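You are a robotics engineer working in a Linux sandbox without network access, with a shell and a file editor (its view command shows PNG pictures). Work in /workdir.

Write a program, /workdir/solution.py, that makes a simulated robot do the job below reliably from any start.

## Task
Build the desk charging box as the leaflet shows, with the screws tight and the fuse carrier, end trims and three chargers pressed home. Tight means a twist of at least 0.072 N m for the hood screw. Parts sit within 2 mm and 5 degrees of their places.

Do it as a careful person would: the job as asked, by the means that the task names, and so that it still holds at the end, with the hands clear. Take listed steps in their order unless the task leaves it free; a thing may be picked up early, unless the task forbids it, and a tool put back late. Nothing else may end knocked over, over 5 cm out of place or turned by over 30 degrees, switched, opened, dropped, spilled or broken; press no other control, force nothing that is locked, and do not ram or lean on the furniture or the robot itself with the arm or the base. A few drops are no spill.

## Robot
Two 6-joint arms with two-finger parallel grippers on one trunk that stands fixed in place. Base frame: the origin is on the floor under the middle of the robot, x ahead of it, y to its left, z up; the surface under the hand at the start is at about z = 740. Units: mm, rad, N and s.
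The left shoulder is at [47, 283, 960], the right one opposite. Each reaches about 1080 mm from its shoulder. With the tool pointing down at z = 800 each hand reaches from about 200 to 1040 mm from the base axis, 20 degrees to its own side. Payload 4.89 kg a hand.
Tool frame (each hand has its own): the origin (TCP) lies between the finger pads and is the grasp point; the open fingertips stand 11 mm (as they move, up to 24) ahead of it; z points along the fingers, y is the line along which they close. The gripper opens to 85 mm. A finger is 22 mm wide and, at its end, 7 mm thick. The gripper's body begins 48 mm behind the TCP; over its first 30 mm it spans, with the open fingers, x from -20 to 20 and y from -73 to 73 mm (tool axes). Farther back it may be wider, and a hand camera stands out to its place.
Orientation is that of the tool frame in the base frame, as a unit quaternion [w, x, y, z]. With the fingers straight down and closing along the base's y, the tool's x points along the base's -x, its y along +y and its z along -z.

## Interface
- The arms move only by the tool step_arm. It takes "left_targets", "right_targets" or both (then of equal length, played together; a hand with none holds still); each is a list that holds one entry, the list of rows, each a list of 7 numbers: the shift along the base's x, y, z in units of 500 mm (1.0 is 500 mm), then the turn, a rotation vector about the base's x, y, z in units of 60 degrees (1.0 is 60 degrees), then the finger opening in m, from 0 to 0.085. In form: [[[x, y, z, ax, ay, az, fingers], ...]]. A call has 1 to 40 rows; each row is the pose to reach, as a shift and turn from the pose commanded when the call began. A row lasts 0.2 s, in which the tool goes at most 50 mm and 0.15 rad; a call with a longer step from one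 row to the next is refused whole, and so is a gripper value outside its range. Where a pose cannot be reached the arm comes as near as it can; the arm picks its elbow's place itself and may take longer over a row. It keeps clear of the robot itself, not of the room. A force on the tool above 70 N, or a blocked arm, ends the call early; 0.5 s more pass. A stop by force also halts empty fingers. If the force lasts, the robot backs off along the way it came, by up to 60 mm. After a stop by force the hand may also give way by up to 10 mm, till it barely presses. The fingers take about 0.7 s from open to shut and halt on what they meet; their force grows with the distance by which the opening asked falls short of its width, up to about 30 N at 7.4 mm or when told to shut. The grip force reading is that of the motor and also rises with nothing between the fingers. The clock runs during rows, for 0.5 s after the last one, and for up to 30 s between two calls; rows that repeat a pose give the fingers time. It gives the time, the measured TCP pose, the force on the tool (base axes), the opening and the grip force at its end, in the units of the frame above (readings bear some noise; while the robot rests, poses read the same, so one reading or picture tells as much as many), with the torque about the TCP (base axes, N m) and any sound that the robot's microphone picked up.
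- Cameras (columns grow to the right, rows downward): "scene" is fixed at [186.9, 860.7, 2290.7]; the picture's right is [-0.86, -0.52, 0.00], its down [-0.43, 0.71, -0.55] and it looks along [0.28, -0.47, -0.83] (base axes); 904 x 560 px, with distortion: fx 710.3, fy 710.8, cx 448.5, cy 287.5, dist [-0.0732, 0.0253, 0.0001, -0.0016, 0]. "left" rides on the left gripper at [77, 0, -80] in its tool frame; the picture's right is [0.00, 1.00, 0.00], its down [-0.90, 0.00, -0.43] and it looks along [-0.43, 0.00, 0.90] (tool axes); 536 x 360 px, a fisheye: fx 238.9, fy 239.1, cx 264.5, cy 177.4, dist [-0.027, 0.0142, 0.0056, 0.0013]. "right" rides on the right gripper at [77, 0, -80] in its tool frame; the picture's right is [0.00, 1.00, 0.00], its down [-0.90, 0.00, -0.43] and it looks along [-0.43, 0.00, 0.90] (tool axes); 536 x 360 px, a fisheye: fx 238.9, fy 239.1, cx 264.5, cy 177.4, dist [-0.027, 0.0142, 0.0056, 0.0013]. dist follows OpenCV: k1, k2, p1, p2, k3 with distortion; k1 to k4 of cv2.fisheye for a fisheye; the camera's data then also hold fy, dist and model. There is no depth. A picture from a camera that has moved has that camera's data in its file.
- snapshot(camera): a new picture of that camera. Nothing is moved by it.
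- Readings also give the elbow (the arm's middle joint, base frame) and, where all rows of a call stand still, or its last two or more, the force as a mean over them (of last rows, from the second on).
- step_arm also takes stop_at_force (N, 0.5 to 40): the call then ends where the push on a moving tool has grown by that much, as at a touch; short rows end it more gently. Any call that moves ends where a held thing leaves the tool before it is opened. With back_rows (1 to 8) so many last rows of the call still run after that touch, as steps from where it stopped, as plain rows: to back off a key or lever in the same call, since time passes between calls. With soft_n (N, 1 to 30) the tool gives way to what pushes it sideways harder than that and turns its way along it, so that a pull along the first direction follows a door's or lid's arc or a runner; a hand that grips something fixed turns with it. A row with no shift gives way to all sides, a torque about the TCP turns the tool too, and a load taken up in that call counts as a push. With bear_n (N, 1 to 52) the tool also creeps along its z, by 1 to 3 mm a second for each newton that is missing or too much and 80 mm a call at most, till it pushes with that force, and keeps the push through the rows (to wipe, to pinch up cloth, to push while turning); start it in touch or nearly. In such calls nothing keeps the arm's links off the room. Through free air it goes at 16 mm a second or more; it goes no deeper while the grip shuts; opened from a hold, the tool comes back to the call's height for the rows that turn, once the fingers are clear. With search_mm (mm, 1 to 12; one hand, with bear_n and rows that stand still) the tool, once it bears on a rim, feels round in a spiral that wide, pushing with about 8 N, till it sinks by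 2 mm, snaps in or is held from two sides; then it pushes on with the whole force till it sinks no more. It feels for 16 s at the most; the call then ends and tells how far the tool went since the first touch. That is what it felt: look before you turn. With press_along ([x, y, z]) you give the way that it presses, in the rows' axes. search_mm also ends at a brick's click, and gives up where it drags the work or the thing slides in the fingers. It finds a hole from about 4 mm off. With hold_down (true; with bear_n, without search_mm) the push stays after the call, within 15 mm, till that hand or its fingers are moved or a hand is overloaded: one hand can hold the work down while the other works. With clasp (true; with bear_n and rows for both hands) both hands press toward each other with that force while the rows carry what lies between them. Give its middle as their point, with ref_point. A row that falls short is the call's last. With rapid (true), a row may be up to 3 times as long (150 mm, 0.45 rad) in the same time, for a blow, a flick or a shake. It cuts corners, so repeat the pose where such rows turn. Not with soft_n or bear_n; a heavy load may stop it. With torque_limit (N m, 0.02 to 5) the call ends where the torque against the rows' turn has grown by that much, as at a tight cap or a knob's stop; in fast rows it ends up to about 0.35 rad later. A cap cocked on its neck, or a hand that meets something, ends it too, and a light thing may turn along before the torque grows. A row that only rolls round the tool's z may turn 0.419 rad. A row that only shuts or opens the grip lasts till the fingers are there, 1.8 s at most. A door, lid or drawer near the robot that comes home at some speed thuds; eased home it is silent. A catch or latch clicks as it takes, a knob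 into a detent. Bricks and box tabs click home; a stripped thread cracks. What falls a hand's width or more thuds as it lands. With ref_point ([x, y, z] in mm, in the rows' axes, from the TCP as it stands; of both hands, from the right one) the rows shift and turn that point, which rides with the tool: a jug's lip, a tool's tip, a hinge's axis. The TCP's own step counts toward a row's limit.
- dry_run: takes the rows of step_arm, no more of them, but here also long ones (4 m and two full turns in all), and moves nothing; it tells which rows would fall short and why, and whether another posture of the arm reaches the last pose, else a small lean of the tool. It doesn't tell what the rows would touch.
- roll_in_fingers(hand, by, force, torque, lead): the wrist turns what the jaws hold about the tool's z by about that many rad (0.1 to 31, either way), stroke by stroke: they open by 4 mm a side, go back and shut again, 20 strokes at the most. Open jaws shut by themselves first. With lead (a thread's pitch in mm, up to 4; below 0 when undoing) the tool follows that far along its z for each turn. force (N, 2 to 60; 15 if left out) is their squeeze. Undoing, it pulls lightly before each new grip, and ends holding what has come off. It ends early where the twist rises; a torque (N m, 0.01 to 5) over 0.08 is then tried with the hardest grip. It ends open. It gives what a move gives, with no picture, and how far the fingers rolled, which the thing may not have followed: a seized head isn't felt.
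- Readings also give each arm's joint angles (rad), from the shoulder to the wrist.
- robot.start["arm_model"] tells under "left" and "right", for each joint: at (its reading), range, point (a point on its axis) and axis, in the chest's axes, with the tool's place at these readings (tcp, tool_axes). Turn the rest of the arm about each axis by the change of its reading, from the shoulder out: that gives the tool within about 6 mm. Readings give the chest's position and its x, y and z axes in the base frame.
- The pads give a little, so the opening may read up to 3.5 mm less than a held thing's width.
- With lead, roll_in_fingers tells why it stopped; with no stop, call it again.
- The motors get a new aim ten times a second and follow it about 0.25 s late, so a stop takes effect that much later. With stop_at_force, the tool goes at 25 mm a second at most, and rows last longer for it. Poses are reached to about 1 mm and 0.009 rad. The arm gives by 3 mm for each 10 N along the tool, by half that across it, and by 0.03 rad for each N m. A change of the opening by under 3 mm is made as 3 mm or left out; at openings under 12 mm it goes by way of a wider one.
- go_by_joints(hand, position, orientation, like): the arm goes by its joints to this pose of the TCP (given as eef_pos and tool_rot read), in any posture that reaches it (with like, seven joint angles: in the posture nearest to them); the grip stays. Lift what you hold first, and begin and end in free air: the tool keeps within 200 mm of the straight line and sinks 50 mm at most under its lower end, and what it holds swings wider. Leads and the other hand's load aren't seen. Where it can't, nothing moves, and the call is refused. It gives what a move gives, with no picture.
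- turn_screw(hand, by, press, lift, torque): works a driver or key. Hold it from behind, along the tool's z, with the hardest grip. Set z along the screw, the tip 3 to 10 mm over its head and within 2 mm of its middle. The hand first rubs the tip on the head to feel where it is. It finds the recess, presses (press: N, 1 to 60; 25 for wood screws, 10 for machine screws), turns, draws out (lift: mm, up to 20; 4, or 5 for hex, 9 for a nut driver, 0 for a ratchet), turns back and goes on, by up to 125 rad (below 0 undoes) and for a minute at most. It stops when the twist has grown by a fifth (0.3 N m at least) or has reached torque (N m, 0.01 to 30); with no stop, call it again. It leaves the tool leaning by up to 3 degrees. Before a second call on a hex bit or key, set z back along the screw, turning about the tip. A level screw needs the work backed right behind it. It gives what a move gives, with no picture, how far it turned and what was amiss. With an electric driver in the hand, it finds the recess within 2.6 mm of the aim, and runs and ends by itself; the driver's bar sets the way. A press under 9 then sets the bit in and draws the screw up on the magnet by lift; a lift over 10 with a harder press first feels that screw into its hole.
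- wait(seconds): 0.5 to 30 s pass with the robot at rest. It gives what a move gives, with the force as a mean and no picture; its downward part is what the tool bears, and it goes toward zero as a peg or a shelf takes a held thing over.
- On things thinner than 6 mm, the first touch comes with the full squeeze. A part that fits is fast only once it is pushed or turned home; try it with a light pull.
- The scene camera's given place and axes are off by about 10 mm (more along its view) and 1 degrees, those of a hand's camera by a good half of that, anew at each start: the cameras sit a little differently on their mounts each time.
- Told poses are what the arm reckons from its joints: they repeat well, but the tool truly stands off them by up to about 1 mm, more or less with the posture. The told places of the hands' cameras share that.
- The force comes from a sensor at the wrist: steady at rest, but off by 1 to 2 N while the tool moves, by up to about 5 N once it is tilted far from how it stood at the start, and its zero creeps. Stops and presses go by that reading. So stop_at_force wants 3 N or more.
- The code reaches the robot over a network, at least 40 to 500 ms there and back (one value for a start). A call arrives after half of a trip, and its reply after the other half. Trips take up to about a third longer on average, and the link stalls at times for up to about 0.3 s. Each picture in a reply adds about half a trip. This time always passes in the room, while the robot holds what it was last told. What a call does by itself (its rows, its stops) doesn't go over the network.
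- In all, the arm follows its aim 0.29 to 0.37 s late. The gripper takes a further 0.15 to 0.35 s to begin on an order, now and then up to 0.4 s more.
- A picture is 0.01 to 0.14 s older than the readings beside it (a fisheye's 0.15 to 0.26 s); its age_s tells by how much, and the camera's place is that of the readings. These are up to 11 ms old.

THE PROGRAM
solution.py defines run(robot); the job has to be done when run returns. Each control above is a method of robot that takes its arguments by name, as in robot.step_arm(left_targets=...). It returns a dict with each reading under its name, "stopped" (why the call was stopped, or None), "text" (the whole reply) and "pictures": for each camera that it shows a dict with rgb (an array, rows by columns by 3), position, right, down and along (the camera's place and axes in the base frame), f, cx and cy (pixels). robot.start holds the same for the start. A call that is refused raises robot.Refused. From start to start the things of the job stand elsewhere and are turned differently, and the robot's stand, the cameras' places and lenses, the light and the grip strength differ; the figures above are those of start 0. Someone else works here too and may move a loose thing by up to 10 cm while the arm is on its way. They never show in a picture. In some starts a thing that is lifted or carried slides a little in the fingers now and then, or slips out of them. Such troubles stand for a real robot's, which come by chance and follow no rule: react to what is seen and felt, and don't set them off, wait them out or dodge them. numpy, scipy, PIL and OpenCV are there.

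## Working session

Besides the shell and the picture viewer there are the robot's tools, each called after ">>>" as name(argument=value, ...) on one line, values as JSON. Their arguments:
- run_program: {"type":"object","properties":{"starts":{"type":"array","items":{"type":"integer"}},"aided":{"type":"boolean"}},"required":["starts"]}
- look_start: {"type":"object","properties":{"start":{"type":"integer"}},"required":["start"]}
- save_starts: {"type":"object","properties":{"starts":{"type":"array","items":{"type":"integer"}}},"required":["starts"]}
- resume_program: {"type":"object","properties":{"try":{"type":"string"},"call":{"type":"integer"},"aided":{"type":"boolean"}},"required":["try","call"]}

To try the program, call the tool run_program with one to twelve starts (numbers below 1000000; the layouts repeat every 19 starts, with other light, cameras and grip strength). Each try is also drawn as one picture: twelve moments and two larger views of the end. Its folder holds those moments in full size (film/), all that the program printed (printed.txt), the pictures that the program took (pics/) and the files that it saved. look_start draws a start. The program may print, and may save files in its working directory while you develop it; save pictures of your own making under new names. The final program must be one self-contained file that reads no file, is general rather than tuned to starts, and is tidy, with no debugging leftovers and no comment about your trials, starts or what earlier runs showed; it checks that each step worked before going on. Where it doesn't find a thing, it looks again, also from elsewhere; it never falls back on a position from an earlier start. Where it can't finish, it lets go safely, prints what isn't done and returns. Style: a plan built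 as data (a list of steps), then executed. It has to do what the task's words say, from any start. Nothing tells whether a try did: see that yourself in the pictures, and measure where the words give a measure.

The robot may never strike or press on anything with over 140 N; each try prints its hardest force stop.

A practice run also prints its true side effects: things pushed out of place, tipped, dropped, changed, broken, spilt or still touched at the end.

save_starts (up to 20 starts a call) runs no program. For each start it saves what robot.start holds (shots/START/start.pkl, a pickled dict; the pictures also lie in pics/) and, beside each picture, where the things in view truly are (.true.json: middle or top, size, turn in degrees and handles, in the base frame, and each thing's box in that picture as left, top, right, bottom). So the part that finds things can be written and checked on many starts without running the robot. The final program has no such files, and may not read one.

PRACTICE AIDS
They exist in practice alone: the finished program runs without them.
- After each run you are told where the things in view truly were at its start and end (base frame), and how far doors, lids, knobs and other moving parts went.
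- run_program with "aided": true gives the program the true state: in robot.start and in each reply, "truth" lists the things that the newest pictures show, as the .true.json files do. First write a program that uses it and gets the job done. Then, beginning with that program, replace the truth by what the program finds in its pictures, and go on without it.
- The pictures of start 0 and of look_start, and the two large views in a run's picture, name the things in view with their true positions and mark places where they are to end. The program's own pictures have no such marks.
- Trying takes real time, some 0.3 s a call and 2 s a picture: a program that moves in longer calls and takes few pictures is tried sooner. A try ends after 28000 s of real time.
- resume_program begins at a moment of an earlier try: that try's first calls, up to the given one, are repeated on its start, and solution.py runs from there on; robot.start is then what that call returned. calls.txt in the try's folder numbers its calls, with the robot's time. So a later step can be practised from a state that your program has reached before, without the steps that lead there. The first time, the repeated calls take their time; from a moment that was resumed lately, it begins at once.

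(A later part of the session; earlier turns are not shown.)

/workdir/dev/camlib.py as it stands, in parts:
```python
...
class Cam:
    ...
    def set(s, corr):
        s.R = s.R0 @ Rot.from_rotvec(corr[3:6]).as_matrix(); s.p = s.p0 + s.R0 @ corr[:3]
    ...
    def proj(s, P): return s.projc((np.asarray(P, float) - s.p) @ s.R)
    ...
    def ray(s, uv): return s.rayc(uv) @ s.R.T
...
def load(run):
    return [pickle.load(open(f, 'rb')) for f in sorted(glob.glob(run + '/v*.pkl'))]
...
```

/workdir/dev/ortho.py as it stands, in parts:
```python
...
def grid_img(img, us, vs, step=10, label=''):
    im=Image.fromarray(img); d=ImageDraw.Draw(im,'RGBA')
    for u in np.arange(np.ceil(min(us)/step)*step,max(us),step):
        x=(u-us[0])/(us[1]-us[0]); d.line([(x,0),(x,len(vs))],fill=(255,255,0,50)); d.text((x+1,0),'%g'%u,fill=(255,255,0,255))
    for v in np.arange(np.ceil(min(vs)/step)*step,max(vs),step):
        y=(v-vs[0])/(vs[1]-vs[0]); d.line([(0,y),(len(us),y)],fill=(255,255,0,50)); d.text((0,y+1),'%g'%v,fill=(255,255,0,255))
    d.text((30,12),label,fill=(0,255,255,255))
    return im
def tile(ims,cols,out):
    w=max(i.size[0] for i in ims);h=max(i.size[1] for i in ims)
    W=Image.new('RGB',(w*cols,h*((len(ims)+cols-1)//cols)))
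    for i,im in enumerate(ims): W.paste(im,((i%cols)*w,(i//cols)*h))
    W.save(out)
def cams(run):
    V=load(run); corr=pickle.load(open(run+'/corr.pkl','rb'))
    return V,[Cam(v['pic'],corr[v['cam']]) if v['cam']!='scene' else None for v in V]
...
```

View /workdir/pics/a.png

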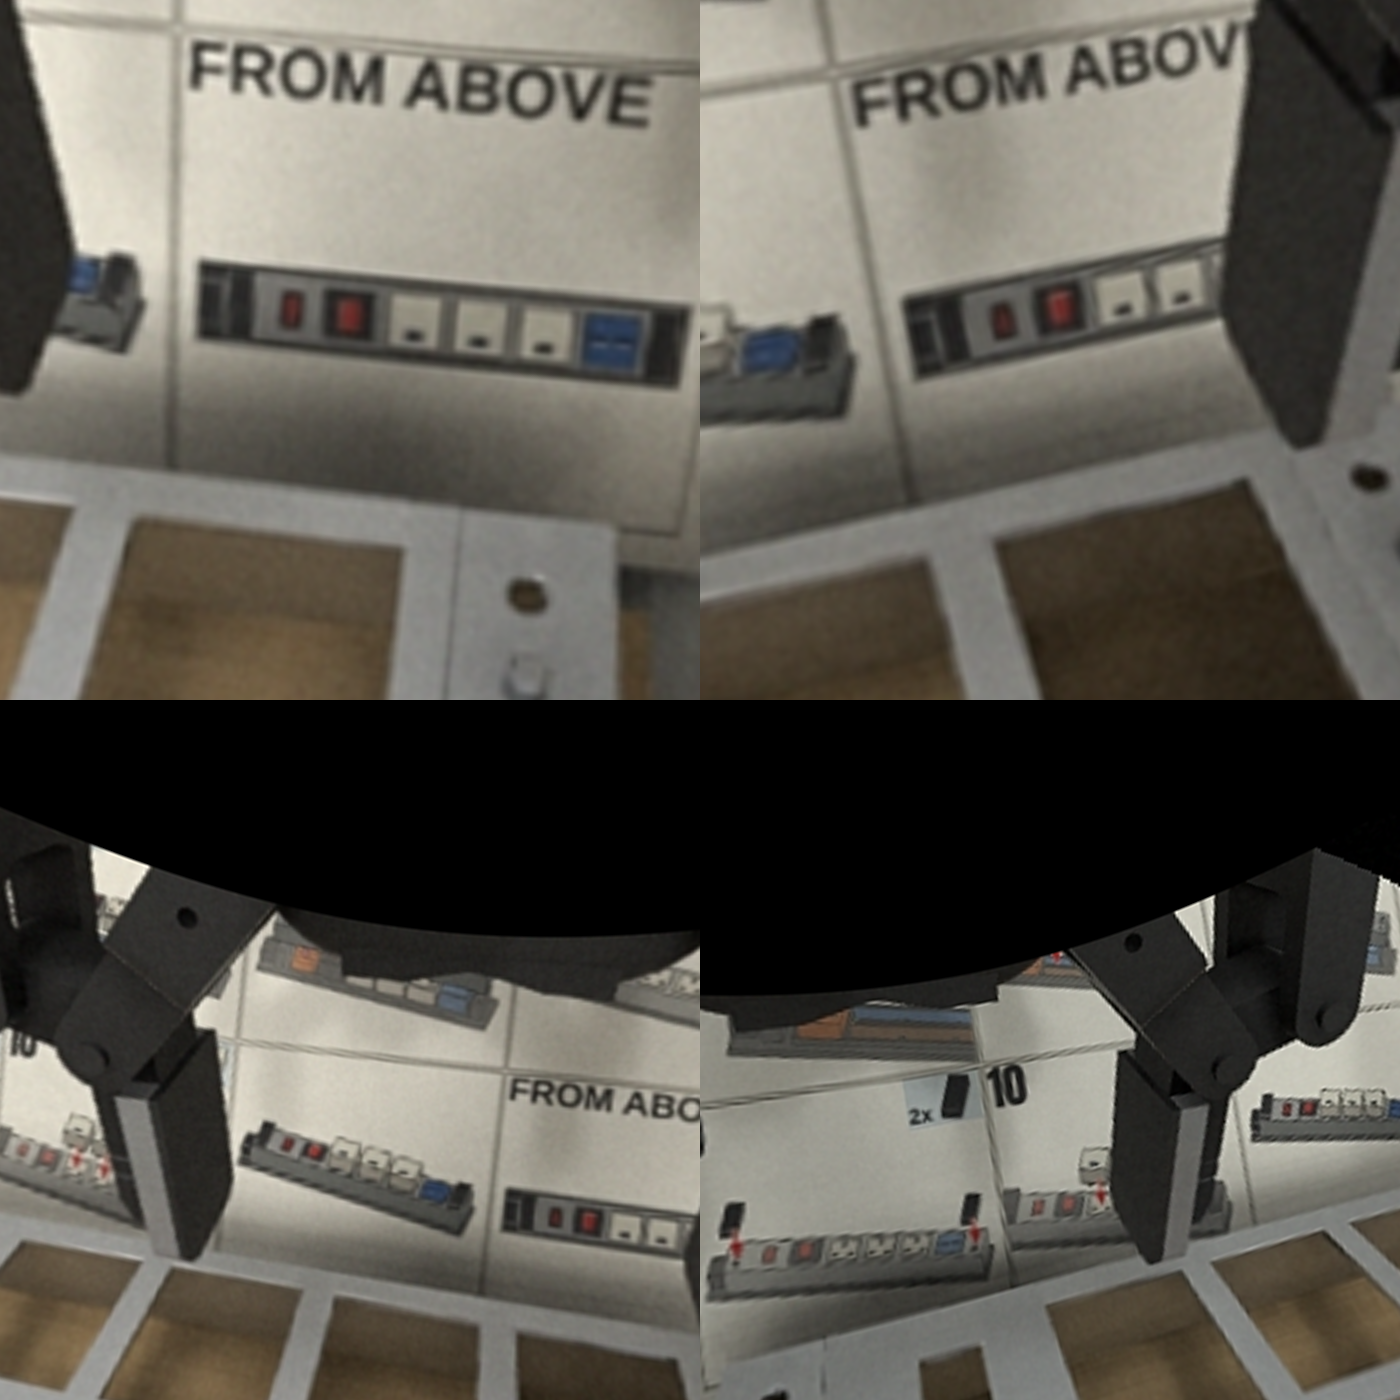

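```bash
cd /workdir; python3 - <<'E'
import sys; sys.path.insert(0,'dev')
from ortho import *
V,C=cams('runs/004_start0')
S=np.stack([v['pic']['rgb'] for v in V if v['cam']=='left']).astype(np.float32)
m=np.percentile(S,80,axis=0)
im=(255*np.clip(m/200,0,1)**0.6).astype(np.uint8)[205:360,20:280]
im=cv2.resize(im,None,fx=6,fy=6,interpolation=cv2.INTER_CUBIC)
us=20+(np.arange(im.shape[1])+.5)/6-.5; vs=205+(np.arange(im.shape[0])+.5)/6-.5
I=grid_img(im,us,vs,20)
d=ImageDraw.Draw(I)
# nominal menagerie geometry in tool frame
v=V[13]; c=C[13]
q=v['q']; R=Rot.from_quat([q[1],q[2],q[3],q[0]]).as_matrix(); p=np.array(v['p'])+[0,0,-.6]
def pr(P):
    uv=c.proj(p+np.array(P,float)@R.T); return [((u-20+.5)*6,(w-205+.5)*6) for u,w in np.atleast_2d(uv)]
d.line(pr([[11,-42.7,11],[-11,-42.7,11],[-11,-42.7,-26.5],[11,-42.7,-26.5],[11,-42.7,11],[11,-50,11]]),fill=(255,0,0))
for P in [[19.5,-50.2,104.9-138.4],[13.5,-68.2,98.4-138.4],[19.5,-13.2,60.9-138.4]]:
    x,y=pr(P)[0]; d.ellipse([x-3,y-3,x+3,y+3],outline=(0,255,0))
I.save('pics/a.png')
print({k:v['pic'][k] for k in v['pic'] if k!='rgb'})
E
```

```text
{'position': array([651.8, 438.5, 903.4]), 'right': array([ 0.0024,  1.    , -0.0018]), 'down': array([ 0.9009, -0.0013,  0.434 ]), 'along': array([ 0.434 , -0.0026, -0.9009]), 'f': 238.9, 'cx': 264.5, 'cy': 177.4, 'fy': 239.1, 'dist': array([-0.027 ,  0.0142,  0.0056,  0.0013]), 'model': 'fisheye', 'age_s': 0.191}
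```

View /workdir/pics/a.png

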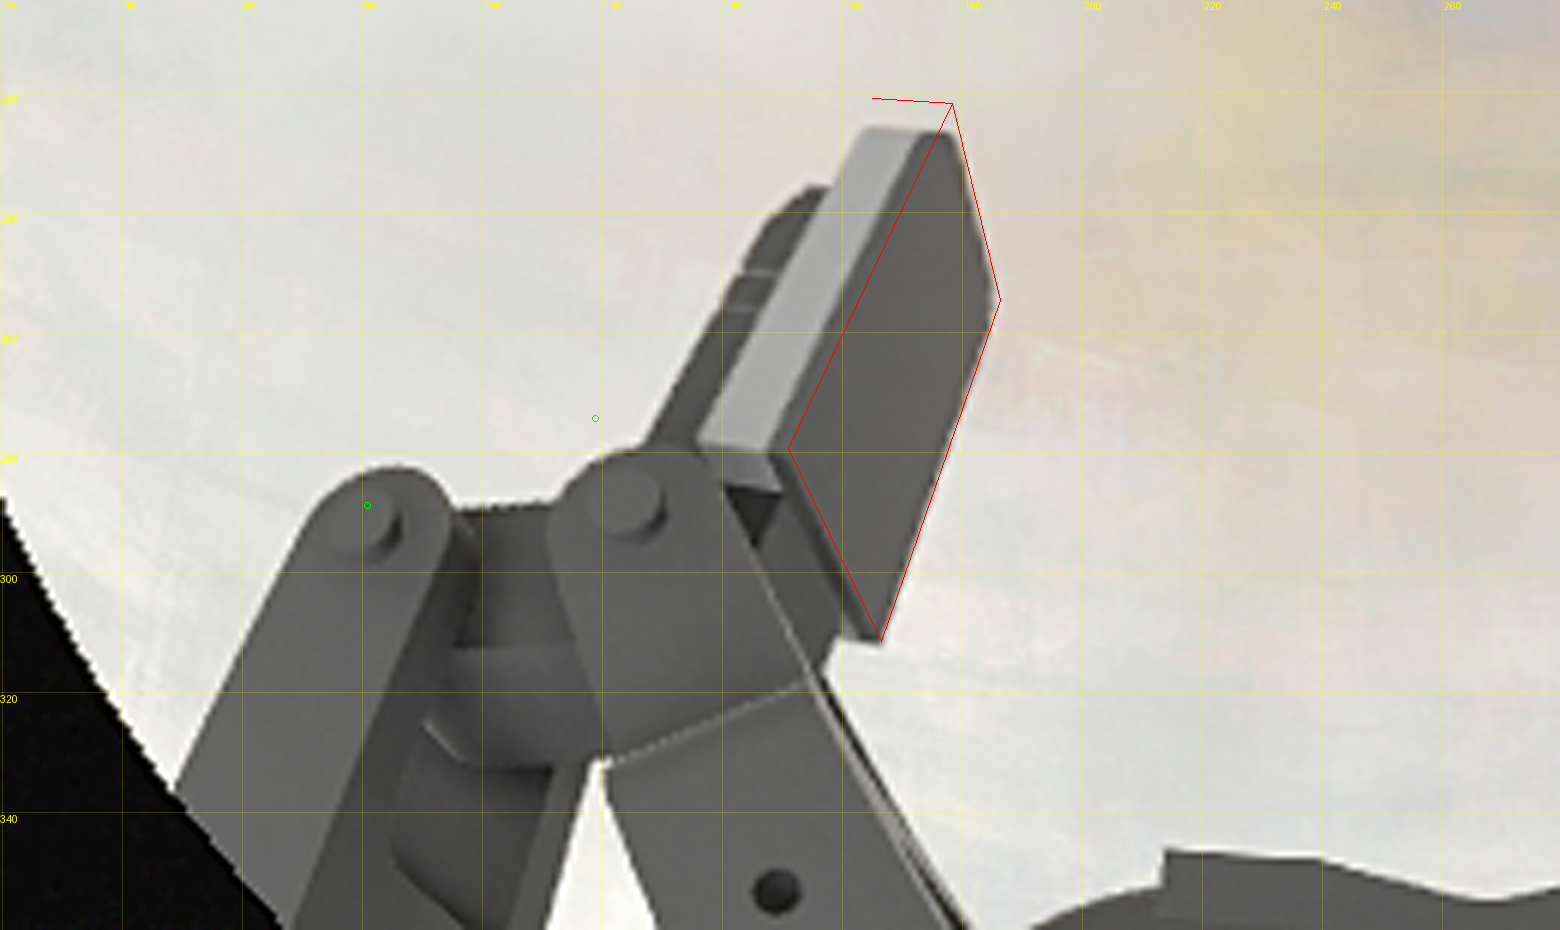

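```bash
cd /workdir; cat dev/ba.py; cat dev/x3.py; nproc; python3 - <<'E'
import pickle
d=pickle.load(open('shots/0/start.pkl','rb'))
print([k for k in d]); print(d['arm_model']); print(d['text'][:1500] if 'text' in d else '')
E
```

```text
import sys; sys.path.insert(0,'/workdir/dev')
from camlib import *
from scipy.optimize import least_squares
run=sys.argv[1]; V=load(run)
sift=cv2.SIFT_create(contrastThreshold=0.015)
res={}
for hand in ('left','right'):
    idx=[i for i,v in enumerate(V) if v['cam']==hand]
    if len(idx)<5: continue
    C={i:Cam(V[i]['pic']) for i in idx}
    stack=np.array([cv2.cvtColor(C[i].rgb,cv2.COLOR_RGB2GRAY) for i in idx])
    mask=cv2.erode((np.percentile(stack,85,axis=0)>75).astype(np.uint8),np.ones((13,13)))
    F={}
    for i in idx:
        g=cv2.cvtColor(C[i].rgb,cv2.COLOR_RGB2GRAY)
        k,d=sift.detectAndCompute(g,mask)
        uv=np.array([p.pt for p in k])-0.25; sz=np.array([p.size for p in k]); ok=sz<6
        F[i]=(uv[ok],d[ok],C[i].rayc(uv[ok]))
    M=[]
    bf=cv2.BFMatcher()
    for a in idx:
        for b in idx:
            if b<=a or not 25<np.linalg.norm(C[a].p-C[b].p)<300: continue
            for m,n in bf.knnMatch(F[a][1],F[b][1],k=2):
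                if m.distance<0.7*n.distance: M.append((a,b,*F[a][0][m.queryIdx],*F[b][0][m.trainIdx]))
    M=np.array(M); ia=M[:,0].astype(int); ib=M[:,1].astype(int)
    R0=np.zeros((len(V),3,3)); p0=np.zeros((len(V),3))
    for i in idx: R0[i]=C[i].R0; p0[i]=C[i].p0
    c0=C[idx[0]]; f0=c0.f.copy(); cc0=c0.c.copy(); k0=c0.k.copy()
    def err(x):
        if len(x)>6: c0.f=f0*(1+x[6]); c0.c=cc0+x[7:9]; c0.k=k0+np.array([x[9],0,0,0])
        R=R0@Rot.from_rotvec(x[3:6]).as_matrix(); p=p0+R0@x[:3]
        ra=np.einsum('nij,nj->ni',R[ia],c0.rayc(M[:,2:4])); rb=np.einsum('nij,nj->ni',R[ib],c0.rayc(M[:,4:6]))
        b=p[ib]-p[ia]; b/=np.linalg.norm(b,axis=1)[:,None]
        e=np.einsum('ni,ni->n',np.cross(ra,rb),b)
        return 239*e/np.sqrt((np.cross(ra,b)**2).sum(1)+(np.cross(rb,b)**2).sum(1))
    x=np.zeros(6)
    for sc in (4,1.5,0.5):
        x=least_squares(err,x,loss='cauchy',f_scale=sc,x_scale=[1,1,1,.005,.005,.005]).x
    e=err(x); print(hand,len(M),x[:3].round(2),np.degrees(x[3:]).round(3),'inl',(abs(e)<1).mean().round(2),'med',np.median(abs(e)).round(3))
    res[hand]=x
    y=least_squares(err,np.r_[x,0,0,0,0],loss='cauchy',f_scale=.5,x_scale=[1,1,1,.005,.005,.005,.005,1,1,.01]).x
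    e=err(y); print('  intr',y[:3].round(2),np.degrees(y[3:6]).round(3),y[6:].round(4),'inl',(abs(e)<1).mean().round(2),'med',np.median(abs(e)).round(3))
pickle.dump(res,open(run+'/corr.pkl','wb'))
def run(robot):
    x = X(robot)
    x.move('right', [640, -400, 1060]); x.snap('right', 'survey')
    x.move('left', [640, 400, 1060]); x.snap('left', 'survey')
    for h, sg in (('left', 1), ('right', -1)):
        for p in ([820, 400, 1030], [820, 150, 1030], [660, 100, 1040]):
            x.move(h, [p[0], p[1] * sg, p[2]], DOWN, hold=2); x.snap(h, 'survey')
        t = [t for t in x.snap(h, 'survey')['truth'] if t['name'] == 'charging box foot'][0]['centre']
        for yaw, pitch, d in ((0, 0, 230), (0, 25, 230), (80, 10, 230), (150, 20, 260), (0, -20, 260), (-80, 10, 230)):
            x.look(h, [t[0], t[1] + sg * 60, 750], d, yaw * sg, pitch, 'cal')
        x.move(h, [640, 400 * sg, 1060], DOWN)
2
['stopped', 'text', 'time', 'left_eef_pos', 'left_tool_rot', 'left_wrist_force', 'left_wrist_torque', 'left_gripper_width', 'left_grasp_force', 'left_joint angles', 'left_elbow', 'right_eef_pos', 'right_tool_rot', 'right_wrist_force', 'right_wrist_torque', 'right_gripper_width', 'right_grasp_force', 'right_joint angles', 'right_elbow', 'chest position', 'chest axes', 'pictures', 'arm_model']
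{'left': {'at': [0.09268, 0.18239, 0.0, 1.5317, 1.71461, 1.57027, 0.09233], 'range': [[-2.96706, 2.96706], [-1.65806, 1.95477], [0.0, 0.0], [0.03491, 2.86234], [-1.15192, 4.76475], [-2.96706, 2.96706], [-3.05433, 3.05433]], 'point': [[60.0, 420.0, 0.0], [47.2, 282.6, 0.0], [47.2, 282.6, 0.0], [136.1, 405.9, 418.0], [522.4, 370.0, 362.0], [510.7, 243.5, 362.0], [610.3, 234.2, 262.0]], 'axis': [[0.0, 0.0, -1.0], [0.0926, 0.9957, 0.0], [0.0, 0.0, 0.0], [0.0926, 0.9957, 0.0], [-0.0926, -0.9957, 0.0], [0.9957, -0.0926, 0.0006], [-0.0005, 0.0005, 1.0]], 'slides': [False, False, False, False, False, False, False], 'tcp': [610.3, 234.1, 120.0], 'tool_axes': [[-1.0, 0.0003, -0.0005], [0.0003, 1.0, -0.0005], [0.0005, -0.0005, -1.0]]}, 'right': {'at': [0.00942, 0.36634, 0.0, 1.42349, 1.78966, 1.57097, 0.00908], 'range': [[-2.96706, 2.96706], [-1.65806, 1.95477], [0.0, 0.0], [0.03491, 2.86234], [-1.15192, 4.76475], [-2.96706, 2.96706], [-3.05433, 3.05433]], 'point': [[60.0, -420.0, 0.0], [58.7, -282.0, 0.0], [58.7, -282.0, 0.0], [212.1, -411.6, 396.8], [594.8, -407.9, 311.6], [593.5, -280.9, 311.6], [693.5, -280.0, 211.6]], 'axis': [[0.0, 0.0, 1.0], [-0.0095, 1.0, 0.0], [0.0, 0.0, 0.0], [-0.0095, 1.0, 0.0], [0.0095, -1.0, 0.0], [-1.0, -0.0095, 0.0001], [-0.0001, -0.0002, -1.0]], 'slides': [False, False, False, False, False, False, False], 'tcp': [693.5, -280.0, 69.6], 'tool_axes': [[-1.0, -0.0005, 0.0001], [-0.0005, 1.0, -0.0002], [-0.0001, -0.0002, -1.0]]}}
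time: 0.0
left_eef_pos: [610.2, 234.2, 1079.8]
left_tool_rot: [0.0, 0.0, 1.0, 0.0]
left_wrist_force: [0.0, 0.0, 0.0]
left_wrist_torque: [0.0, 0.0, 0.0]
left_gripper_width: 85.3
left_grasp_force: 0.0
left_joint angles: [0.093, 0.182, 0.0, 1.532, 1.714, 1.571, 0.093]
left_elbow: [136.0, 406.2, 1378.1]
right_eef_pos: [693.6, -280.0, 1029.5]
right_tool_rot: [0.0, 0.0, 1.0, 0.0]
right_wrist_force: [0.0, 0.0, 0.0]
right_wrist_torque: [0.0, 0.0, 0.0]
right_gripper_width: 85.3
right_grasp_force: 0.1
right_joint angles: [0.009, 0.367, 0.0, 1.424, 1.789, 1.571, 0.009]
right_elbow: [212.0, -412.1, 1357.1]
chest position: [-0.1, -0.0, 960.1]
chest axes: [[1.0, 0.0, 0.0], [0.0, 1.0, 0.0], [0.0, 0.0, 1.0]]
```

```bash
cd /workdir; (for r in runs/006_start*; do echo $r; python3 dev/ba.py $r | grep -v intr; done) 2>&1 | paste - - - | sed 's/runs.006_//; s/  */ /g'; python3 - <<'E'
import sys; sys.path.insert(0,'dev')
from camlib import *
for r in ['runs/004_start0','runs/006_start1','runs/006_start5','runs/006_start12']:
  V=load(r)
  for h in ('left','right'):
    A=[];b=[];M=[]
    for v in V:
        if v['cam']!=h: continue
        c=Cam(v['pic']); q=v['q']; R=Rot.from_quat([q[1],q[2],q[3],q[0]]).as_matrix()
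        M.append(R.T@c.R0); A.append(np.c_[R,np.eye(3)]); b.append(c.p0-v['p'])
    x=np.linalg.lstsq(np.vstack(A),np.hstack(b),rcond=None)[0]; e=np.vstack(A)@x-np.hstack(b)
    print(r,h,x.round(2),e.std().round(2),np.mean(M,0)[:,2].round(4),np.degrees(np.arcsin(np.mean(M,0)[0,2])).round(2))
E
```

```text
start1	left 934 [ 2.64 5.63 -8.35] [-0.273 0.049 0.029] inl 0.64 med 0.317	right 1072 [ 3.08 1.61 -1.75] [ 0.092 -0.304 0.201] inl 0.48 med 1.331
start10	left 1308 [-2.11 4.83 -7.83] [0.015 0.204 0.137] inl 0.51 med 0.882	right 1056 [ 3.81 0.19 -7.05] [-0.298 0.458 0.165] inl 0.46 med 1.595
start11	left 1023 [-3.49 2.92 -0.2 ] [-0.236 0.245 0.084] inl 0.51 med 0.941	right 929 [5.79 2.27 3.05] [-0.076 0.531 -0.239] inl 0.54 med 0.711
start12	left 1059 [ 0.38 0.04 10.01] [-0.008 0.236 -0.247] inl 0.46 med 2.067	right 1149 [3.75 0.38 3.61] [-0.018 0.758 0.429] inl 0.54 med 0.525
start13	left 1003 [1.32 0.21 7.84] [-0.425 0.043 -0.018] inl 0.52 med 0.732	right 1138 [-2.82 -2.64 1.35] [ 0.325 0.196 -0.609] inl 0.57 med 0.548
start15	left 835 [0.37 4.45 6.51] [-0.06 -0.111 -0.125] inl 0.46 med 2.674	right 984 [-3.72 -4.44 0.95] [ 0.161 -0.192 -0.171] inl 0.52 med 0.733
start17	left 1191 [-3. -4.36 -2.2 ] [ 0.281 0.559 -0.379] inl 0.63 med 0.386	right 871 [-1.65 -0.52 1.25] [ 0.31 0.111 -0.017] inl 0.47 med 1.85
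start2	left 1252 [ 2.94 -0.62 5.99] [-0.253 0.01 0.331] inl 0.49 med 1.254	right 876 [ 3.34 3.48 -1.39] [-0.258 0.793 0.094] inl 0.49 med 1.162
start3	left 880 [ 6.13 -6.77 0.09] [-0.001 -0.406 0.487] inl 0.55 med 0.543	right 874 [-4.14 -0.5 -1.38] [0.183 0.462 0.006] inl 0.47 med 2.096
start5	left 1001 [ 2. 0.24 12.71] [-0.124 0.377 0.172] inl 0.49 med 1.415	right 589 [-0.92 4.61 -0.73] [ 0.006 -0.141 -0.28 ] inl 0.42 med 3.384
start6	left 881 [ 3.99 -1.06 5.29] [-0.06 0.446 -0.093] inl 0.63 med 0.402	right 884 [-0.53 5.66 -2.51] [-0.135 -0.192 0.483] inl 0.49 med 1.173
start8	left 975 [ 7.78 2.38 -7.4 ] [-0.371 -0.108 -0.476] inl 0.56 med 0.601	right 724 [ 3.09 3.05 14.34] [ 0.245 0.128 -0.679] inl 0.53 med 0.733
runs/004_start0 left [ 7.694e+01 -2.000e-02 -7.973e+01 -9.000e-02 -1.200e-01 -2.900e-01] 0.17 [-0.4296  0.001   0.903 ] -25.44
runs/004_start0 right [ 7.700e+01 -6.000e-02 -8.006e+01 -5.500e-01 -9.400e-01  6.700e-01] 0.17 [-4.298e-01  7.000e-04  9.029e-01] -25.45
runs/006_start1 left [ 7.689e+01 -2.000e-02 -7.950e+01 -1.800e-01 -1.300e-01 -7.000e-02] 0.19 [-4.303e-01 -5.000e-04  9.027e-01] -25.49
runs/006_start1 right [ 7.684e+01  3.000e-02 -7.960e+01 -7.600e-01 -1.020e+00  1.190e+00] 0.16 [-4.304e-01 -7.000e-04  9.027e-01] -25.49
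runs/006_start5 left [ 7.686e+01 -3.000e-02 -7.943e+01 -2.100e-01 -4.000e-02 -1.100e-01] 0.16 [-4.303e-01  7.000e-04  9.027e-01] -25.49
runs/006_start5 right [ 76.81   0.14 -79.7   -0.46  -1.42   1.15] 0.12 [-4.296e-01 -1.000e-04  9.030e-01] -25.44
runs/006_start12 left [ 7.696e+01 -4.000e-02 -8.015e+01 -8.000e-02  3.000e-02 -8.300e-01] 0.17 [-4.302e-01  5.000e-04  9.027e-01] -25.48
runs/006_start12 right [ 7.689e+01  7.000e-02 -8.002e+01 -1.310e+00  5.000e-02  8.300e-01] 0.19 [-0.4298 -0.      0.9029] -25.45
```

```bash
cd /workdir; cat > dev/gripfit.py <<'E'
import sys; sys.path.insert(0,'/workdir/dev')
from ortho import *
from scipy.optimize import least_squares
from scipy.ndimage import map_coordinates, gaussian_filter1d
a=np.radians(25.47); RM=np.array([[0,1,0],[-np.cos(a),0,-np.sin(a)],[-np.sin(a),0,np.cos(a)]]).T; PM=np.array([77,0,-80.])
def toolcam(pic,corr):
    c=Cam(pic); c.R0=RM; c.p0=PM; c.set(np.asarray(corr,float)); return c
data=[]   # name, gray, pic, corr_ba
for r in ['runs/004_start0']+sorted(glob.glob('runs/006_start*')):
    V=load(r); cr=pickle.load(open(r+'/corr.pkl','rb'))
    for h in ('left','right'):
        S=np.stack([v['pic']['rgb'] for v in V if v['cam']==h]).astype(np.float32)
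        data.append((r[5:]+h[0],np.percentile(S.mean(3),75,axis=0),[v for v in V if v['cam']==h][0]['pic'],cr[h]))
nba=len(data)
for s in range(39):
    d=pickle.load(open(f'shots/{s}/start.pkl','rb'))
    for h in ('left','right'): data.append((f'{s}{h[0]}',d['pictures'][h]['rgb'].astype(np.float32).mean(2),d['pictures'][h],None))
ref=toolcam(data[0][2],data[0][3])
# image segments, dark side on the right hand of travel ; plane x
segs=[((184.8,257),(166.8,309),-11,-11),((178.8,230),(184.6,250),8,-8),((128.2,277.5),(140,256),7,7),((50,333),(71,291.5),13.5,13.5),
((97,289.6),(110,288.4),7.5,7.5),((159,320),(179.5,356),-14,-14),((117.3,335),(111,357),-7,-7),((128.3,357),(121.3,337),19.5,19.5),((215.5,346.6),(238,348.2),30,30),
((77,284.8),(83,282.6),13.5,13.5),((87,282.6),(92.5,286),13.5,13.5),((115,284.5),(122,280.4),19.5,19.5),((165.5,311.8),(160.5,311),-11,-11),((146,243),(152,237.3),7,7)]
def lift(uv,x):
    r=ref.ray(np.array(uv,float)); return ref.p+r*(x-ref.p[0])/r[0]
S0=np.array([[lift(a,xa),lift(b,xb)] for a,b,xa,xb in segs])
def samples(S):
    P=[];T=[]
    for (a,b),n in zip(S,NS):
        for t in np.linspace(0,1,n): P.append(a+(b-a)*t); T.append((b-a)/np.linalg.norm(b-a))
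    P=np.array(P);T=np.array(T); return np.r_[P,P*[1,-1,1]],np.r_[T,-T*[1,-1,1]]
NS=[max(2,int(np.hypot(*np.subtract(a,b))/3)) for a,b,_,_ in segs]
def geom(c,P,T):
    uv=c.proj(P); t=c.proj(P+T*.5)-uv; t/=np.linalg.norm(t,axis=1)[:,None]; return uv,np.c_[t[:,1],-t[:,0]]
def find(g,uv,n,reach):
    s=np.arange(-reach-2,reach+2.01,.25); q=uv[:,None]+n[:,None]*s[:,None]
    v=map_coordinates(g,[q[...,1],q[...,0]],order=1,mode='nearest'); d=gaussian_filter1d(v,3,axis=1,order=1)[:,8:-8]; s=s[8:-8]
    k=np.clip(d.argmax(1),1,len(s)-2); i=np.arange(len(k)); a,b,c=d[i,k-1],d[i,k],d[i,k+1]
    o=s[k]+.25*np.clip((a-c)/(2*(a-2*b+c)-1e-9),-1,1); e=uv+n*o[:,None]
    ok=(b>1.5)&(e[:,1]<357)&(np.hypot(e[:,0]-264.5,e[:,1]-177.4)<262)
    return e,ok
def calib(g,pic,S,x0=None):
    P,T=samples(S); c=toolcam(pic,np.zeros(6))
    if x0 is None:
        gy,gx=np.gradient(cv2.GaussianBlur(g,(0,0),2.5)); best=(-1e9,None)
        for dx in np.arange(-12,12.1,1.5):
          for dy in np.arange(-12,12.1,1.5):
            for dz in np.arange(-16,16.1,2):
                c.set(np.array([dx,dy,dz,0,0,0.])); uv,n=geom(c,P[::2],T[::2]); u=np.clip(uv[:,0].round().astype(int),0,535); v=np.clip(uv[:,1].round().astype(int),0,359)
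                sc=np.clip(gx[v,u]*n[:,0]+gy[v,u]*n[:,1],-10,10).sum()
                if sc>best[0]: best=(sc,[dx,dy,dz,0,0,0.,0])
        x=np.array(best[1])
    else: x=x0.copy()
    for reach in ((6,4,2,2) if x0 is None else (2,)):
        c.set(x[:6]); uv,n=geom(c,P,T); e,ok=find(g,uv,n,reach)
        def res(y):
            c.set(y[:6]); return np.r_[(((c.proj(P)-e)*n).sum(1)+y[6])[ok],y[3:6]/.01*.1]
        x=least_squares(res,x,loss='cauchy',f_scale=reach/6,x_scale=[1,1,1,.01,.01,.01,1]).x
    return x,e,n,ok,res(x)[:-3]
if __name__=='__main__':
    import os
    if os.path.exists('dev/grip_x.pkl'): X=pickle.load(open('dev/grip_x.pkl','rb'))
    else:
        X=[calib(d[1],d[2],S0,None)[0] for d in data]; pickle.dump(X,open('dev/grip_x.pkl','wb'))
    S=S0.copy()
    for it in range(6):
        obs=[calib(d[1],d[2],S,x) for d,x in zip(data,X)]; X=[o[0] for o in obs]
        print('rms',np.median([np.sqrt(np.mean(np.minimum(o[4]**2,1))) for o in obs]).round(3))
        # Gauss-Newton with Schur on cameras
        ns=S.size; H=np.eye(ns)/3**2; gv=-(S-S0).ravel()/3**2; back=[]
        P,T=samples(S); dP=np.array([(samples(S+1e-3*np.eye(ns)[k].reshape(S.shape))[0]-P)/1e-3 for k in range(ns)])
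        for j,(d,(x,e,n,ok,_)) in enumerate(zip(data,obs)):
            c=toolcam(d[2],x[:6]); uv=c.proj(P); r=((uv-e)*n).sum(1)+x[6]
            JP=np.stack([((c.proj(P+1e-3*np.eye(3)[k])-uv)*n).sum(1)/1e-3 for k in range(3)],1); A=np.einsum('kni,ni->nk',dP,JP)
            B=np.ones((len(P),7))
            for k in range(6): c.set(x[:6]+1e-5*np.eye(6)[k]); B[:,k]=((c.proj(P)-uv)*n).sum(1)/1e-5
            w=ok/(1+(r/.3)**2)/.25**2
            if d[3] is None: sg=np.array([5,5,7,.006,.006,.006,.3]); m=np.zeros(7)
            else: sg=np.array([.15,.15,.25,.0005,.0005,.0005,.1] if j<2 else [.5,.5,.8,.0015,.0015,.0015,.3]); m=np.r_[d[3],0]
            BB=B.T@(B*w[:,None])+np.diag(1/sg**2); bb=-B.T@(w*r)-(x-m)/sg**2; AB=A.T@(B*w[:,None])
            H+=A.T@(A*w[:,None])-AB@np.linalg.solve(BB,AB.T); gv+=-A.T@(w*r)-AB@np.linalg.solve(BB,bb)
        S=S+np.linalg.solve(H,gv).reshape(S.shape)
    obs=[calib(d[1],d[2],S,x) for d,x in zip(data,X)]
    np.set_printoptions(suppress=True,linewidth=150)
    D=np.array([(o[0][:6]-d[3])*[1,1,1,57.3,57.3,57.3] for d,o in zip(data[:nba],obs)])
    for d,o,dd in zip(data[:nba],obs,D): print(d[0],dd.round(2),o[0][6].round(2),np.sqrt(np.mean(np.minimum(o[4]**2,1))).round(2))
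    print(D.mean(0).round(2),D.std(0).round(2)); print(S.reshape(-1,6).round(2))
    byname={d[0]:o[0] for d,o in zip(data,obs)}
    E=np.array([(byname[d[0].split('start')[1]]-o[0])[:6]*[1,1,1,57.3,57.3,57.3] for d,o in zip(data[:nba],obs)]); print('single vs stack',E.mean(0).round(2),E.std(0).round(2))
    pickle.dump((S,byname),open('dev/grip_S.pkl','wb'))
E
time python3 dev/gripfit.py
```

```text
rms 0.484
rms 0.383
rms 0.407
rms 0.416
rms 0.402
rms 0.452
004_start0l [-0.57 -0.84  1.16 -0.51  0.17 -0.04] 0.14 0.47
004_start0r [-0.36  0.01  0.31  0.04  0.13 -0.09] 0.08 0.42
006_start1l [-1.08 -0.31 -0.56 -0.07  0.24 -0.06] -0.26 0.51
006_start1r [-0.24  0.29 -1.29  0.06 -0.05  0.14] 0.08 0.47
006_start10l [-1.36 -1.15 -1.22 -0.26  0.34 -0.14] -0.07 0.47
006_start10r [-0.31  0.51 -0.28  0.12  0.13  0.07] 0.08 0.45
006_start11l [-1.03 -0.46 -0.26 -0.12  0.26  0.03] -0.1 0.5
006_start11r [-0.16 -0.31  0.29 -0.04  0.01  0.12] -0.2 0.47
006_start12l [-0.84  1.32  0.66  0.65  0.19 -0.07] 0.05 0.45
006_start12r [-0.77  0.22 -0.39  0.07  0.16 -0.14] 0.04 0.5
006_start13l [-1.08  0.04 -0.5  -0.17  0.25 -0.1 ] 0.06 0.49
006_start13r [-0.07 -0.53 -0.36 -0.23  0.02  0.24] -0.04 0.47
006_start15l [-0.14 -0.73  1.38 -0.47  0.06 -0.02] 0.04 0.5
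006_start15r [ 0.23 -0.2   0.29 -0.13 -0.13  0.2 ] -0.21 0.47
006_start17l [-1.28  0.26 -0.98 -0.06  0.35 -0.09] -0.19 0.46
006_start17r [-0.59  0.    0.07 -0.11  0.13  0.19] 0.18 0.5
006_start2l [-0.97 -0.4   0.05 -0.21  0.24 -0.17] 0.06 0.5
006_start2r [-0.4  -0.    0.16  0.    0.09  0.02] 0.16 0.48
006_start3l [-1.88  0.2   0.04  0.14  0.58 -0.37] -0.0 0.5
006_start3r [-1.34  0.43 -0.03  0.05  0.49 -0.19] 0.16 0.45
006_start5l [-0.98  0.55 -2.79  0.4   0.29 -0.21] 0.04 0.49
006_start5r [-0.53 -0.16 -1.59 -0.03  0.17  0.08] 0.17 0.48
006_start6l [-1.06  0.53  0.7   0.47  0.26 -0.08] -0.28 0.5
006_start6r [-0.76 -0.16  1.04  0.04  0.22 -0.08] 0.17 0.45
006_start8l [-0.88  0.29 -0.28  0.07  0.17  0.05] -0.15 0.41
006_start8r [-0.84  1.08 -2.59  0.57  0.19  0.1 ] -0.19 0.5
[-0.74  0.02 -0.27  0.01  0.19 -0.02] [0.47 0.55 1.   0.27 0.15 0.14]
[[ -8.78 -41.77  11.58  -8.75 -41.61 -19.82]
 [  2.25 -41.57   8.49 -12.39 -42.     8.75]
 [  8.25 -55.03 -21.31   8.17 -55.04  -6.91]
 [ 13.23 -69.7  -63.06  13.39 -70.28 -57.35]
 [ 12.69 -63.74 -37.41  11.73 -63.87 -36.84]
 [ -3.74 -42.87 -33.14  -9.86 -30.39 -48.15]
 [ -9.37 -59.93 -45.08  -9.99 -58.84 -56.28]
 [ 17.45 -33.63 -62.46  17.45 -37.6  -57.8 ]
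 [ 24.51  -3.65 -54.96  26.29  -0.96 -55.77]
 [ 13.4  -67.52 -36.26  13.62 -65.86 -35.21]
 [ 14.34 -68.1  -36.03   9.3  -61.7  -33.84]
 [ 16.97 -51.26 -37.27  15.99 -52.1  -37.32]
 [ -9.47 -41.19 -27.25  -9.17 -41.56 -27.47]
 [  8.29 -54.65  -1.3    8.58 -52.76   1.4 ]]
single vs stack [-0.02  0.01  0.01  0.    0.01 -0.  ] [0.29 0.14 0.12 0.08 0.1  0.08]
real	0m55.866s
user	0m56.368s
sys	0m0.450s
```

```bash
cd /workdir; python3 - <<'E'
import re
s=open('dev/gripfit.py').read()
s=s.replace("ns=S.size; H=np.eye(ns)/3**2; gv=-(S-S0).ravel()/3**2; back=[]",
"""ns=S.size; H=np.eye(ns)/3**2
        for k in range(len(S0)):
            for m in range(2):
                ray=S0[k,m]-ref.p; ray/=np.linalg.norm(ray); t=S0[k,1]-S0[k,0]; t=t-ray*(t@ray); t/=np.linalg.norm(t); i=6*k+3*m; H[i:i+3,i:i+3]+=np.outer(t,t)/.005**2
        gv=-H@(S-S0).ravel()""")
s+='''
    NSa=np.cumsum([0]+NS); n1=NSa[-1]
    for j in (0,1,2,3,8,9):
        x,e,n,ok,_=obs[j]; P,T=samples(S); c=toolcam(data[j][2],x[:6]); r=((c.proj(P)-e)*n).sum(1)+x[6]
        for side in (0,1): print(data[j][0],side,np.array([np.median(r[side*n1+a:side*n1+b]) for a,b in zip(NSa,NSa[1:])]).round(2))
'''
s=s.replace("for d,o,dd in zip(data[:nba],obs,D): print","for d,o,dd in list(zip(data[:nba],obs,D))[:8]: print")
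open('dev/gripfit.py','w').write(s)
E
time python3 dev/gripfit.py
```

```text
rms 0.484
rms 0.343
rms 0.307
rms 0.308
rms 0.308
rms 0.299
004_start0l [-0.25  0.17  0.45  0.16  0.05  0.05] 0.13 0.2
004_start0r [-0.27 -0.21  0.46 -0.09  0.06 -0.1 ] 0.08 0.17
006_start1l [-1.08 -0.42 -0.43 -0.09  0.22 -0.09] -0.28 0.35
006_start1r [-0.88 -0.09 -0.93 -0.09  0.13 -0.08] 0.12 0.39
006_start10l [-1.22 -1.21 -1.14 -0.25  0.25 -0.16] -0.09 0.37
006_start10r [-0.34  0.43 -0.19  0.09  0.09  0.  ] 0.08 0.32
006_start11l [-0.86 -0.57 -0.18 -0.17  0.17  0.02] -0.12 0.4
006_start11r [-0.14 -0.5   0.39 -0.15 -0.03  0.09] -0.21 0.18
[-0.52 -0.05 -0.22  0.    0.08  0.  ] [0.32 0.37 0.88 0.13 0.08 0.1 ]
[[ -8.19 -41.42   6.25  -8.61 -41.56 -26.62]
 [  7.99 -41.61   8.65  -4.95 -41.49   8.28]
 [  8.69 -54.71 -25.54   8.37 -54.85 -12.25]
 [ 13.49 -69.7  -61.06  13.35 -72.25 -42.3 ]
 [  8.83 -65.53 -34.73   8.44 -60.17 -32.41]
 [ -5.49 -41.91 -34.43 -10.4  -31.66 -46.63]
 [ -9.2  -59.92 -44.34  -9.68 -58.87 -54.62]
 [ 18.09 -35.17 -60.43  17.85 -39.76 -55.1 ]
 [ 21.02 -12.4  -53.55  20.26  -7.03 -53.22]
 [ 13.53 -71.28 -38.51  13.49 -69.36 -36.53]
 [ 13.36 -67.33 -35.7   13.41 -63.81 -36.36]
 [ 13.44 -54.56 -33.73  13.63 -52.72 -31.04]
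 [ -8.76 -41.99 -27.74  -8.4  -44.17 -27.94]
 [  8.51 -54.82  -3.87   8.91 -53.28   0.25]]
single vs stack [-0.02 -0.01  0.01 -0.01  0.01 -0.  ] [0.07 0.03 0.03 0.02 0.03 0.01]
004_start0l 0 [ 0.14  0.19 -0.04  0.22 -0.    0.04 -0.19 -0.11 -0.32  0.09  0.11 -0.03  0.12 -0.23]
004_start0l 1 [-0.03  0.04 -0.1  -0.03  0.2   0.08 -0.24 -0.28 -0.21  0.21  0.35  0.07 -0.18 -0.11]
004_start0r 0 [ 0.03  0.   -0.01  0.03 -0.31 -0.11 -0.01  0.19  0.13 -0.29 -0.4  -0.07  0.12  0.04]
004_start0r 1 [-0.1  -0.12  0.19 -0.17 -0.01  0.    0.03  0.11  0.37 -0.12 -0.1   0.07  0.07  0.15]
006_start1l 0 [ 0.02  0.09 -0.08  0.07 -0.08 -2.27  0.02 -0.02  1.24 -0.   -0.06  0.04  0.07  0.04]
006_start1l 1 [-0.09 -0.04 -0.01 -0.05  0.2  -1.77  0.07 -0.01  1.24  0.11  0.21  0.2   0.2   0.  ]
006_start1r 0 [ 0.    0.03  0.03  0.07 -0.17  0.11  0.    0.12  1.84 -0.15 -0.38 -0.13  0.24  0.04]
006_start1r 1 [-0.03 -0.08  0.12 -0.13  0.13 -1.07  0.04 -0.06  2.08 -0.03 -0.07  0.08 -0.04  0.11]
006_start12l 0 [ 0.03  0.11 -0.02  0.03  0.02 -0.03 -0.05 -1.48  0.77  0.04 -0.23  0.01 -0.01 -0.03]
006_start12l 1 [-0.06  0.04 -0.06 -0.13  0.07  0.1   0.27 -1.07  1.67  0.05  0.12 -0.03  0.04  0.17]
006_start12r 0 [ 0.09  0.05 -0.01  0.22 -0.07  0.   -0.12 -0.14 -0.07  0.01 -0.11 -0.07  0.15 -0.05]
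006_start12r 1 [-0.05 -0.13  0.09 -0.03  0.21  0.05  0.05 -0.11 -0.06  0.07  0.23  0.07  0.04 -0.01]
real	0m8.419s
user	0m9.262s
sys	0m0.335s
```

```bash
cd /workdir; cat > dev/gripscan.py <<'E'
from gripfit import *
S,by=pickle.load(open('dev/grip_S.pkl','rb'))
segs2=[((159,320),(179.5,356)),((117.3,335),(111,357)),((128.3,357),(121.3,337)),((215.5,346.6),(238,348.2)),((243,349.3),(258,353.2)),((213.6,348),(213.2,351.5)),((195,357.3),(210,352.8)),((156.8,316),(158.8,311.5))]
cams_=[toolcam(d[2],by[d[0]][:6]) for d in data]
ref=cams_[0]
for a,b in segs2:
    out=[]
    for x in np.arange(-20,50,2.5):
        def lift(uv):
            r=ref.ray(np.array(uv,float)); return ref.p+r*(x-ref.p[0])/r[0]
        A,B=lift(a),lift(b); P=A+(B-A)*np.linspace(0,1,6)[:,None]; T=np.tile((B-A)/np.linalg.norm(B-A),(6,1)); P=np.r_[P,P*[1,-1,1]]; T=np.r_[T,-T*[1,-1,1]]
        R=[]
        for d,c in zip(data[:nba],cams_):
            uv,n=geom(c,P,T); e,ok=find(d[1],uv,n,5); R+=list((((e-uv)*n).sum(1)-by[d[0]][6])[ok])
        R=np.array(R); out.append((np.mean(np.minimum(abs(R-np.median(R)),2)).round(2),x,np.median(R).round(2),A.round(1),B.round(1)))
    print(a,b,min(out,key=lambda t:t[0]))
E
cd dev; sed -i "s#'runs/#'/workdir/runs/#g; s#f'shots/#f'/workdir/shots/#; s#'dev/#'/workdir/dev/#g; s#r\[5:\]#r[14:]#" gripfit.py gripscan.py; python3 gripscan.py
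```

```text
(159, 320) (179.5, 356) (np.float64(0.51), np.float64(-7.5), np.float64(-0.28), array([ -7.5, -43.1, -32.9]), array([ -7.5, -30.9, -47.2]))
(117.3, 335) (111, 357) (np.float64(0.18), np.float64(-10.0), np.float64(-0.19), array([-10. , -60.4, -43.5]), array([-10. , -59.1, -54. ]))
(128.3, 357) (121.3, 337) (np.float64(0.26), np.float64(17.5), np.float64(0.28), array([ 17.5, -35.8, -59.9]), array([ 17.5, -40.1, -54.6]))
(215.5, 346.6) (238, 348.2) (np.float64(0.23), np.float64(12.5), np.float64(0.37), array([ 12.5, -14.3, -49.9]), array([ 12.5,  -8.1, -49.9]))
(243, 349.3) (258, 353.2) (np.float64(0.21), np.float64(12.5), np.float64(0.42), array([ 12.5,  -6.7, -50.2]), array([ 12.5,  -2.6, -51.3]))
(213.6, 348) (213.2, 351.5) (np.float64(0.36), np.float64(0.0), np.float64(-4.66), array([  0. , -17.4, -45.1]), array([  0. , -17.4, -46.5]))
(195, 357.3) (210, 352.8) (np.float64(0.26), np.float64(10.0), np.float64(0.17), array([ 10. , -20.2, -53.2]), array([ 10. , -16.1, -51.1]))
(156.8, 316) (158.8, 311.5) (np.float64(1.21), np.float64(2.5), np.float64(3.36), array([  2.5, -39.5, -36.7]), array([  2.5, -39.3, -34.5]))
```

```bash
cd /workdir/dev; python3 - <<'E'
s=open('gripfit.py').read()
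s=s.replace("((159,320),(179.5,356),-14,-14),","").replace("(238,348.2),30,30)","(238,348.2),12.5,12.5),((243,349.3),(258,353.2),12.5,12.5)").replace("(121.3,337),19.5,19.5","(121.3,337),17.5,17.5").replace("(111,357),-7,-7","(111,357),-10,-10")
open('gripfit.py','w').write(s)
E
python3 gripfit.py | tail -42
```

```text
rms 0.367
rms 0.206
rms 0.184
rms 0.179
rms 0.18
rms 0.18
004_start0l [-0.26 -0.11  0.68 -0.05  0.05  0.05] 0.16 0.15
004_start0r [-0.26  0.02  0.31  0.06  0.05 -0.11] 0.07 0.13
006_start1l [-1.05 -0.36 -0.43 -0.05  0.21 -0.09] -0.29 0.17
006_start1r [-0.92  0.03 -0.99 -0.01  0.13 -0.1 ] 0.1 0.14
006_start10l [-1.18 -1.14 -1.13 -0.2   0.23 -0.16] -0.1 0.15
006_start10r [-0.36  0.46 -0.22  0.09  0.08 -0.02] 0.1 0.14
006_start11l [-0.73 -0.43 -0.26 -0.07  0.11  0.05] -0.14 0.14
006_start11r [-0.22 -0.25  0.26  0.05  0.01  0.07] -0.27 0.13
[-0.5  -0.02 -0.19  0.02  0.07  0.01] [0.31 0.32 0.88 0.07 0.08 0.1 ]
[[ -8.28 -41.46   6.34  -8.77 -41.63 -26.53]
 [  7.87 -41.67   8.81  -5.13 -41.57   8.47]
 [  8.61 -54.77 -25.49   8.37 -54.85 -12.25]
 [ 13.28 -69.9  -61.01  13.21 -72.4  -42.22]
 [  8.68 -65.68 -34.62   8.32 -60.29 -32.32]
 [ -9.35 -60.01 -44.29  -9.94 -59.02 -54.55]
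 [ 18.25 -35.08 -60.47  17.86 -39.74 -55.1 ]
 [ 11.37 -14.4  -49.21  11.24  -8.02 -49.15]
 [ 11.41  -6.46 -49.57  11.32  -2.28 -50.66]
 [ 13.37 -71.47 -38.41  13.32 -69.55 -36.41]
 [ 13.31 -67.38 -35.64  13.36 -63.87 -36.3 ]
 [ 13.34 -54.65 -33.65  13.47 -52.85 -30.92]
 [ -8.84 -42.03 -27.68  -8.54 -44.25 -27.84]
 [  8.57 -54.77  -3.94   8.86 -53.33   0.32]]
single vs stack [-0.   -0.02  0.02 -0.02 -0.    0.  ] [0.03 0.03 0.02 0.03 0.01 0.01]
004_start0l 0 [ 0.11  0.21  0.02  0.12 -0.07 -0.09  0.03 -0.1   0.03 -0.01 -0.03 -0.09  0.12 -0.04]
004_start0l 1 [-0.07  0.02 -0.01 -0.13  0.13 -0.11 -0.07  0.02 -0.01  0.07  0.2   0.02 -0.17  0.08]
004_start0r 0 [ 0.1   0.07 -0.04  0.11 -0.11 -0.06  0.04 -0.07  0.06 -0.13 -0.14 -0.01  0.04 -0.07]
004_start0r 1 [-0.04 -0.08  0.14 -0.13  0.11 -0.   -0.06  0.12 -0.02 -0.02  0.08  0.14  0.03  0.06]
006_start1l 0 [ 0.02  0.07 -0.08  0.09 -0.08 -0.01 -0.03 -0.06 -0.02 -0.01 -0.04  0.04  0.09  0.04]
006_start1l 1 [-0.09 -0.05 -0.02 -0.04  0.19  0.05 -0.06  0.05 -0.05  0.1   0.22  0.18  0.23 -0.01]
006_start1r 0 [ 0.05  0.09 -0.01  0.1  -0.08 -0.02 -0.02 -0.16  0.09 -0.08 -0.24 -0.09  0.2  -0.02]
006_start1r 1 [-0.03 -0.14  0.11 -0.1   0.13 -0.01 -0.06  0.11  0.04 -0.02 -0.04  0.1  -0.02  0.07]
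006_start12l 0 [ 0.02  0.06 -0.01  0.02  0.01 -0.09 -1.24  1.57 -1.43  0.04 -0.25  0.03  0.01 -0.06]
006_start12l 1 [-0.05  0.05 -0.08 -0.1   0.06  0.27 -1.07  0.95 -0.15  0.06  0.1  -0.05  0.07  0.17]
006_start12r 0 [ 0.06  0.01  0.01  0.13 -0.14 -0.08  0.02 -0.02  0.12 -0.06 -0.19 -0.11  0.17 -0.  ]
006_start12r 1 [-0.06 -0.14  0.1  -0.09  0.15  0.1  -0.08 -0.12 -0.01  0.02  0.17  0.02  0.05  0.04]
```

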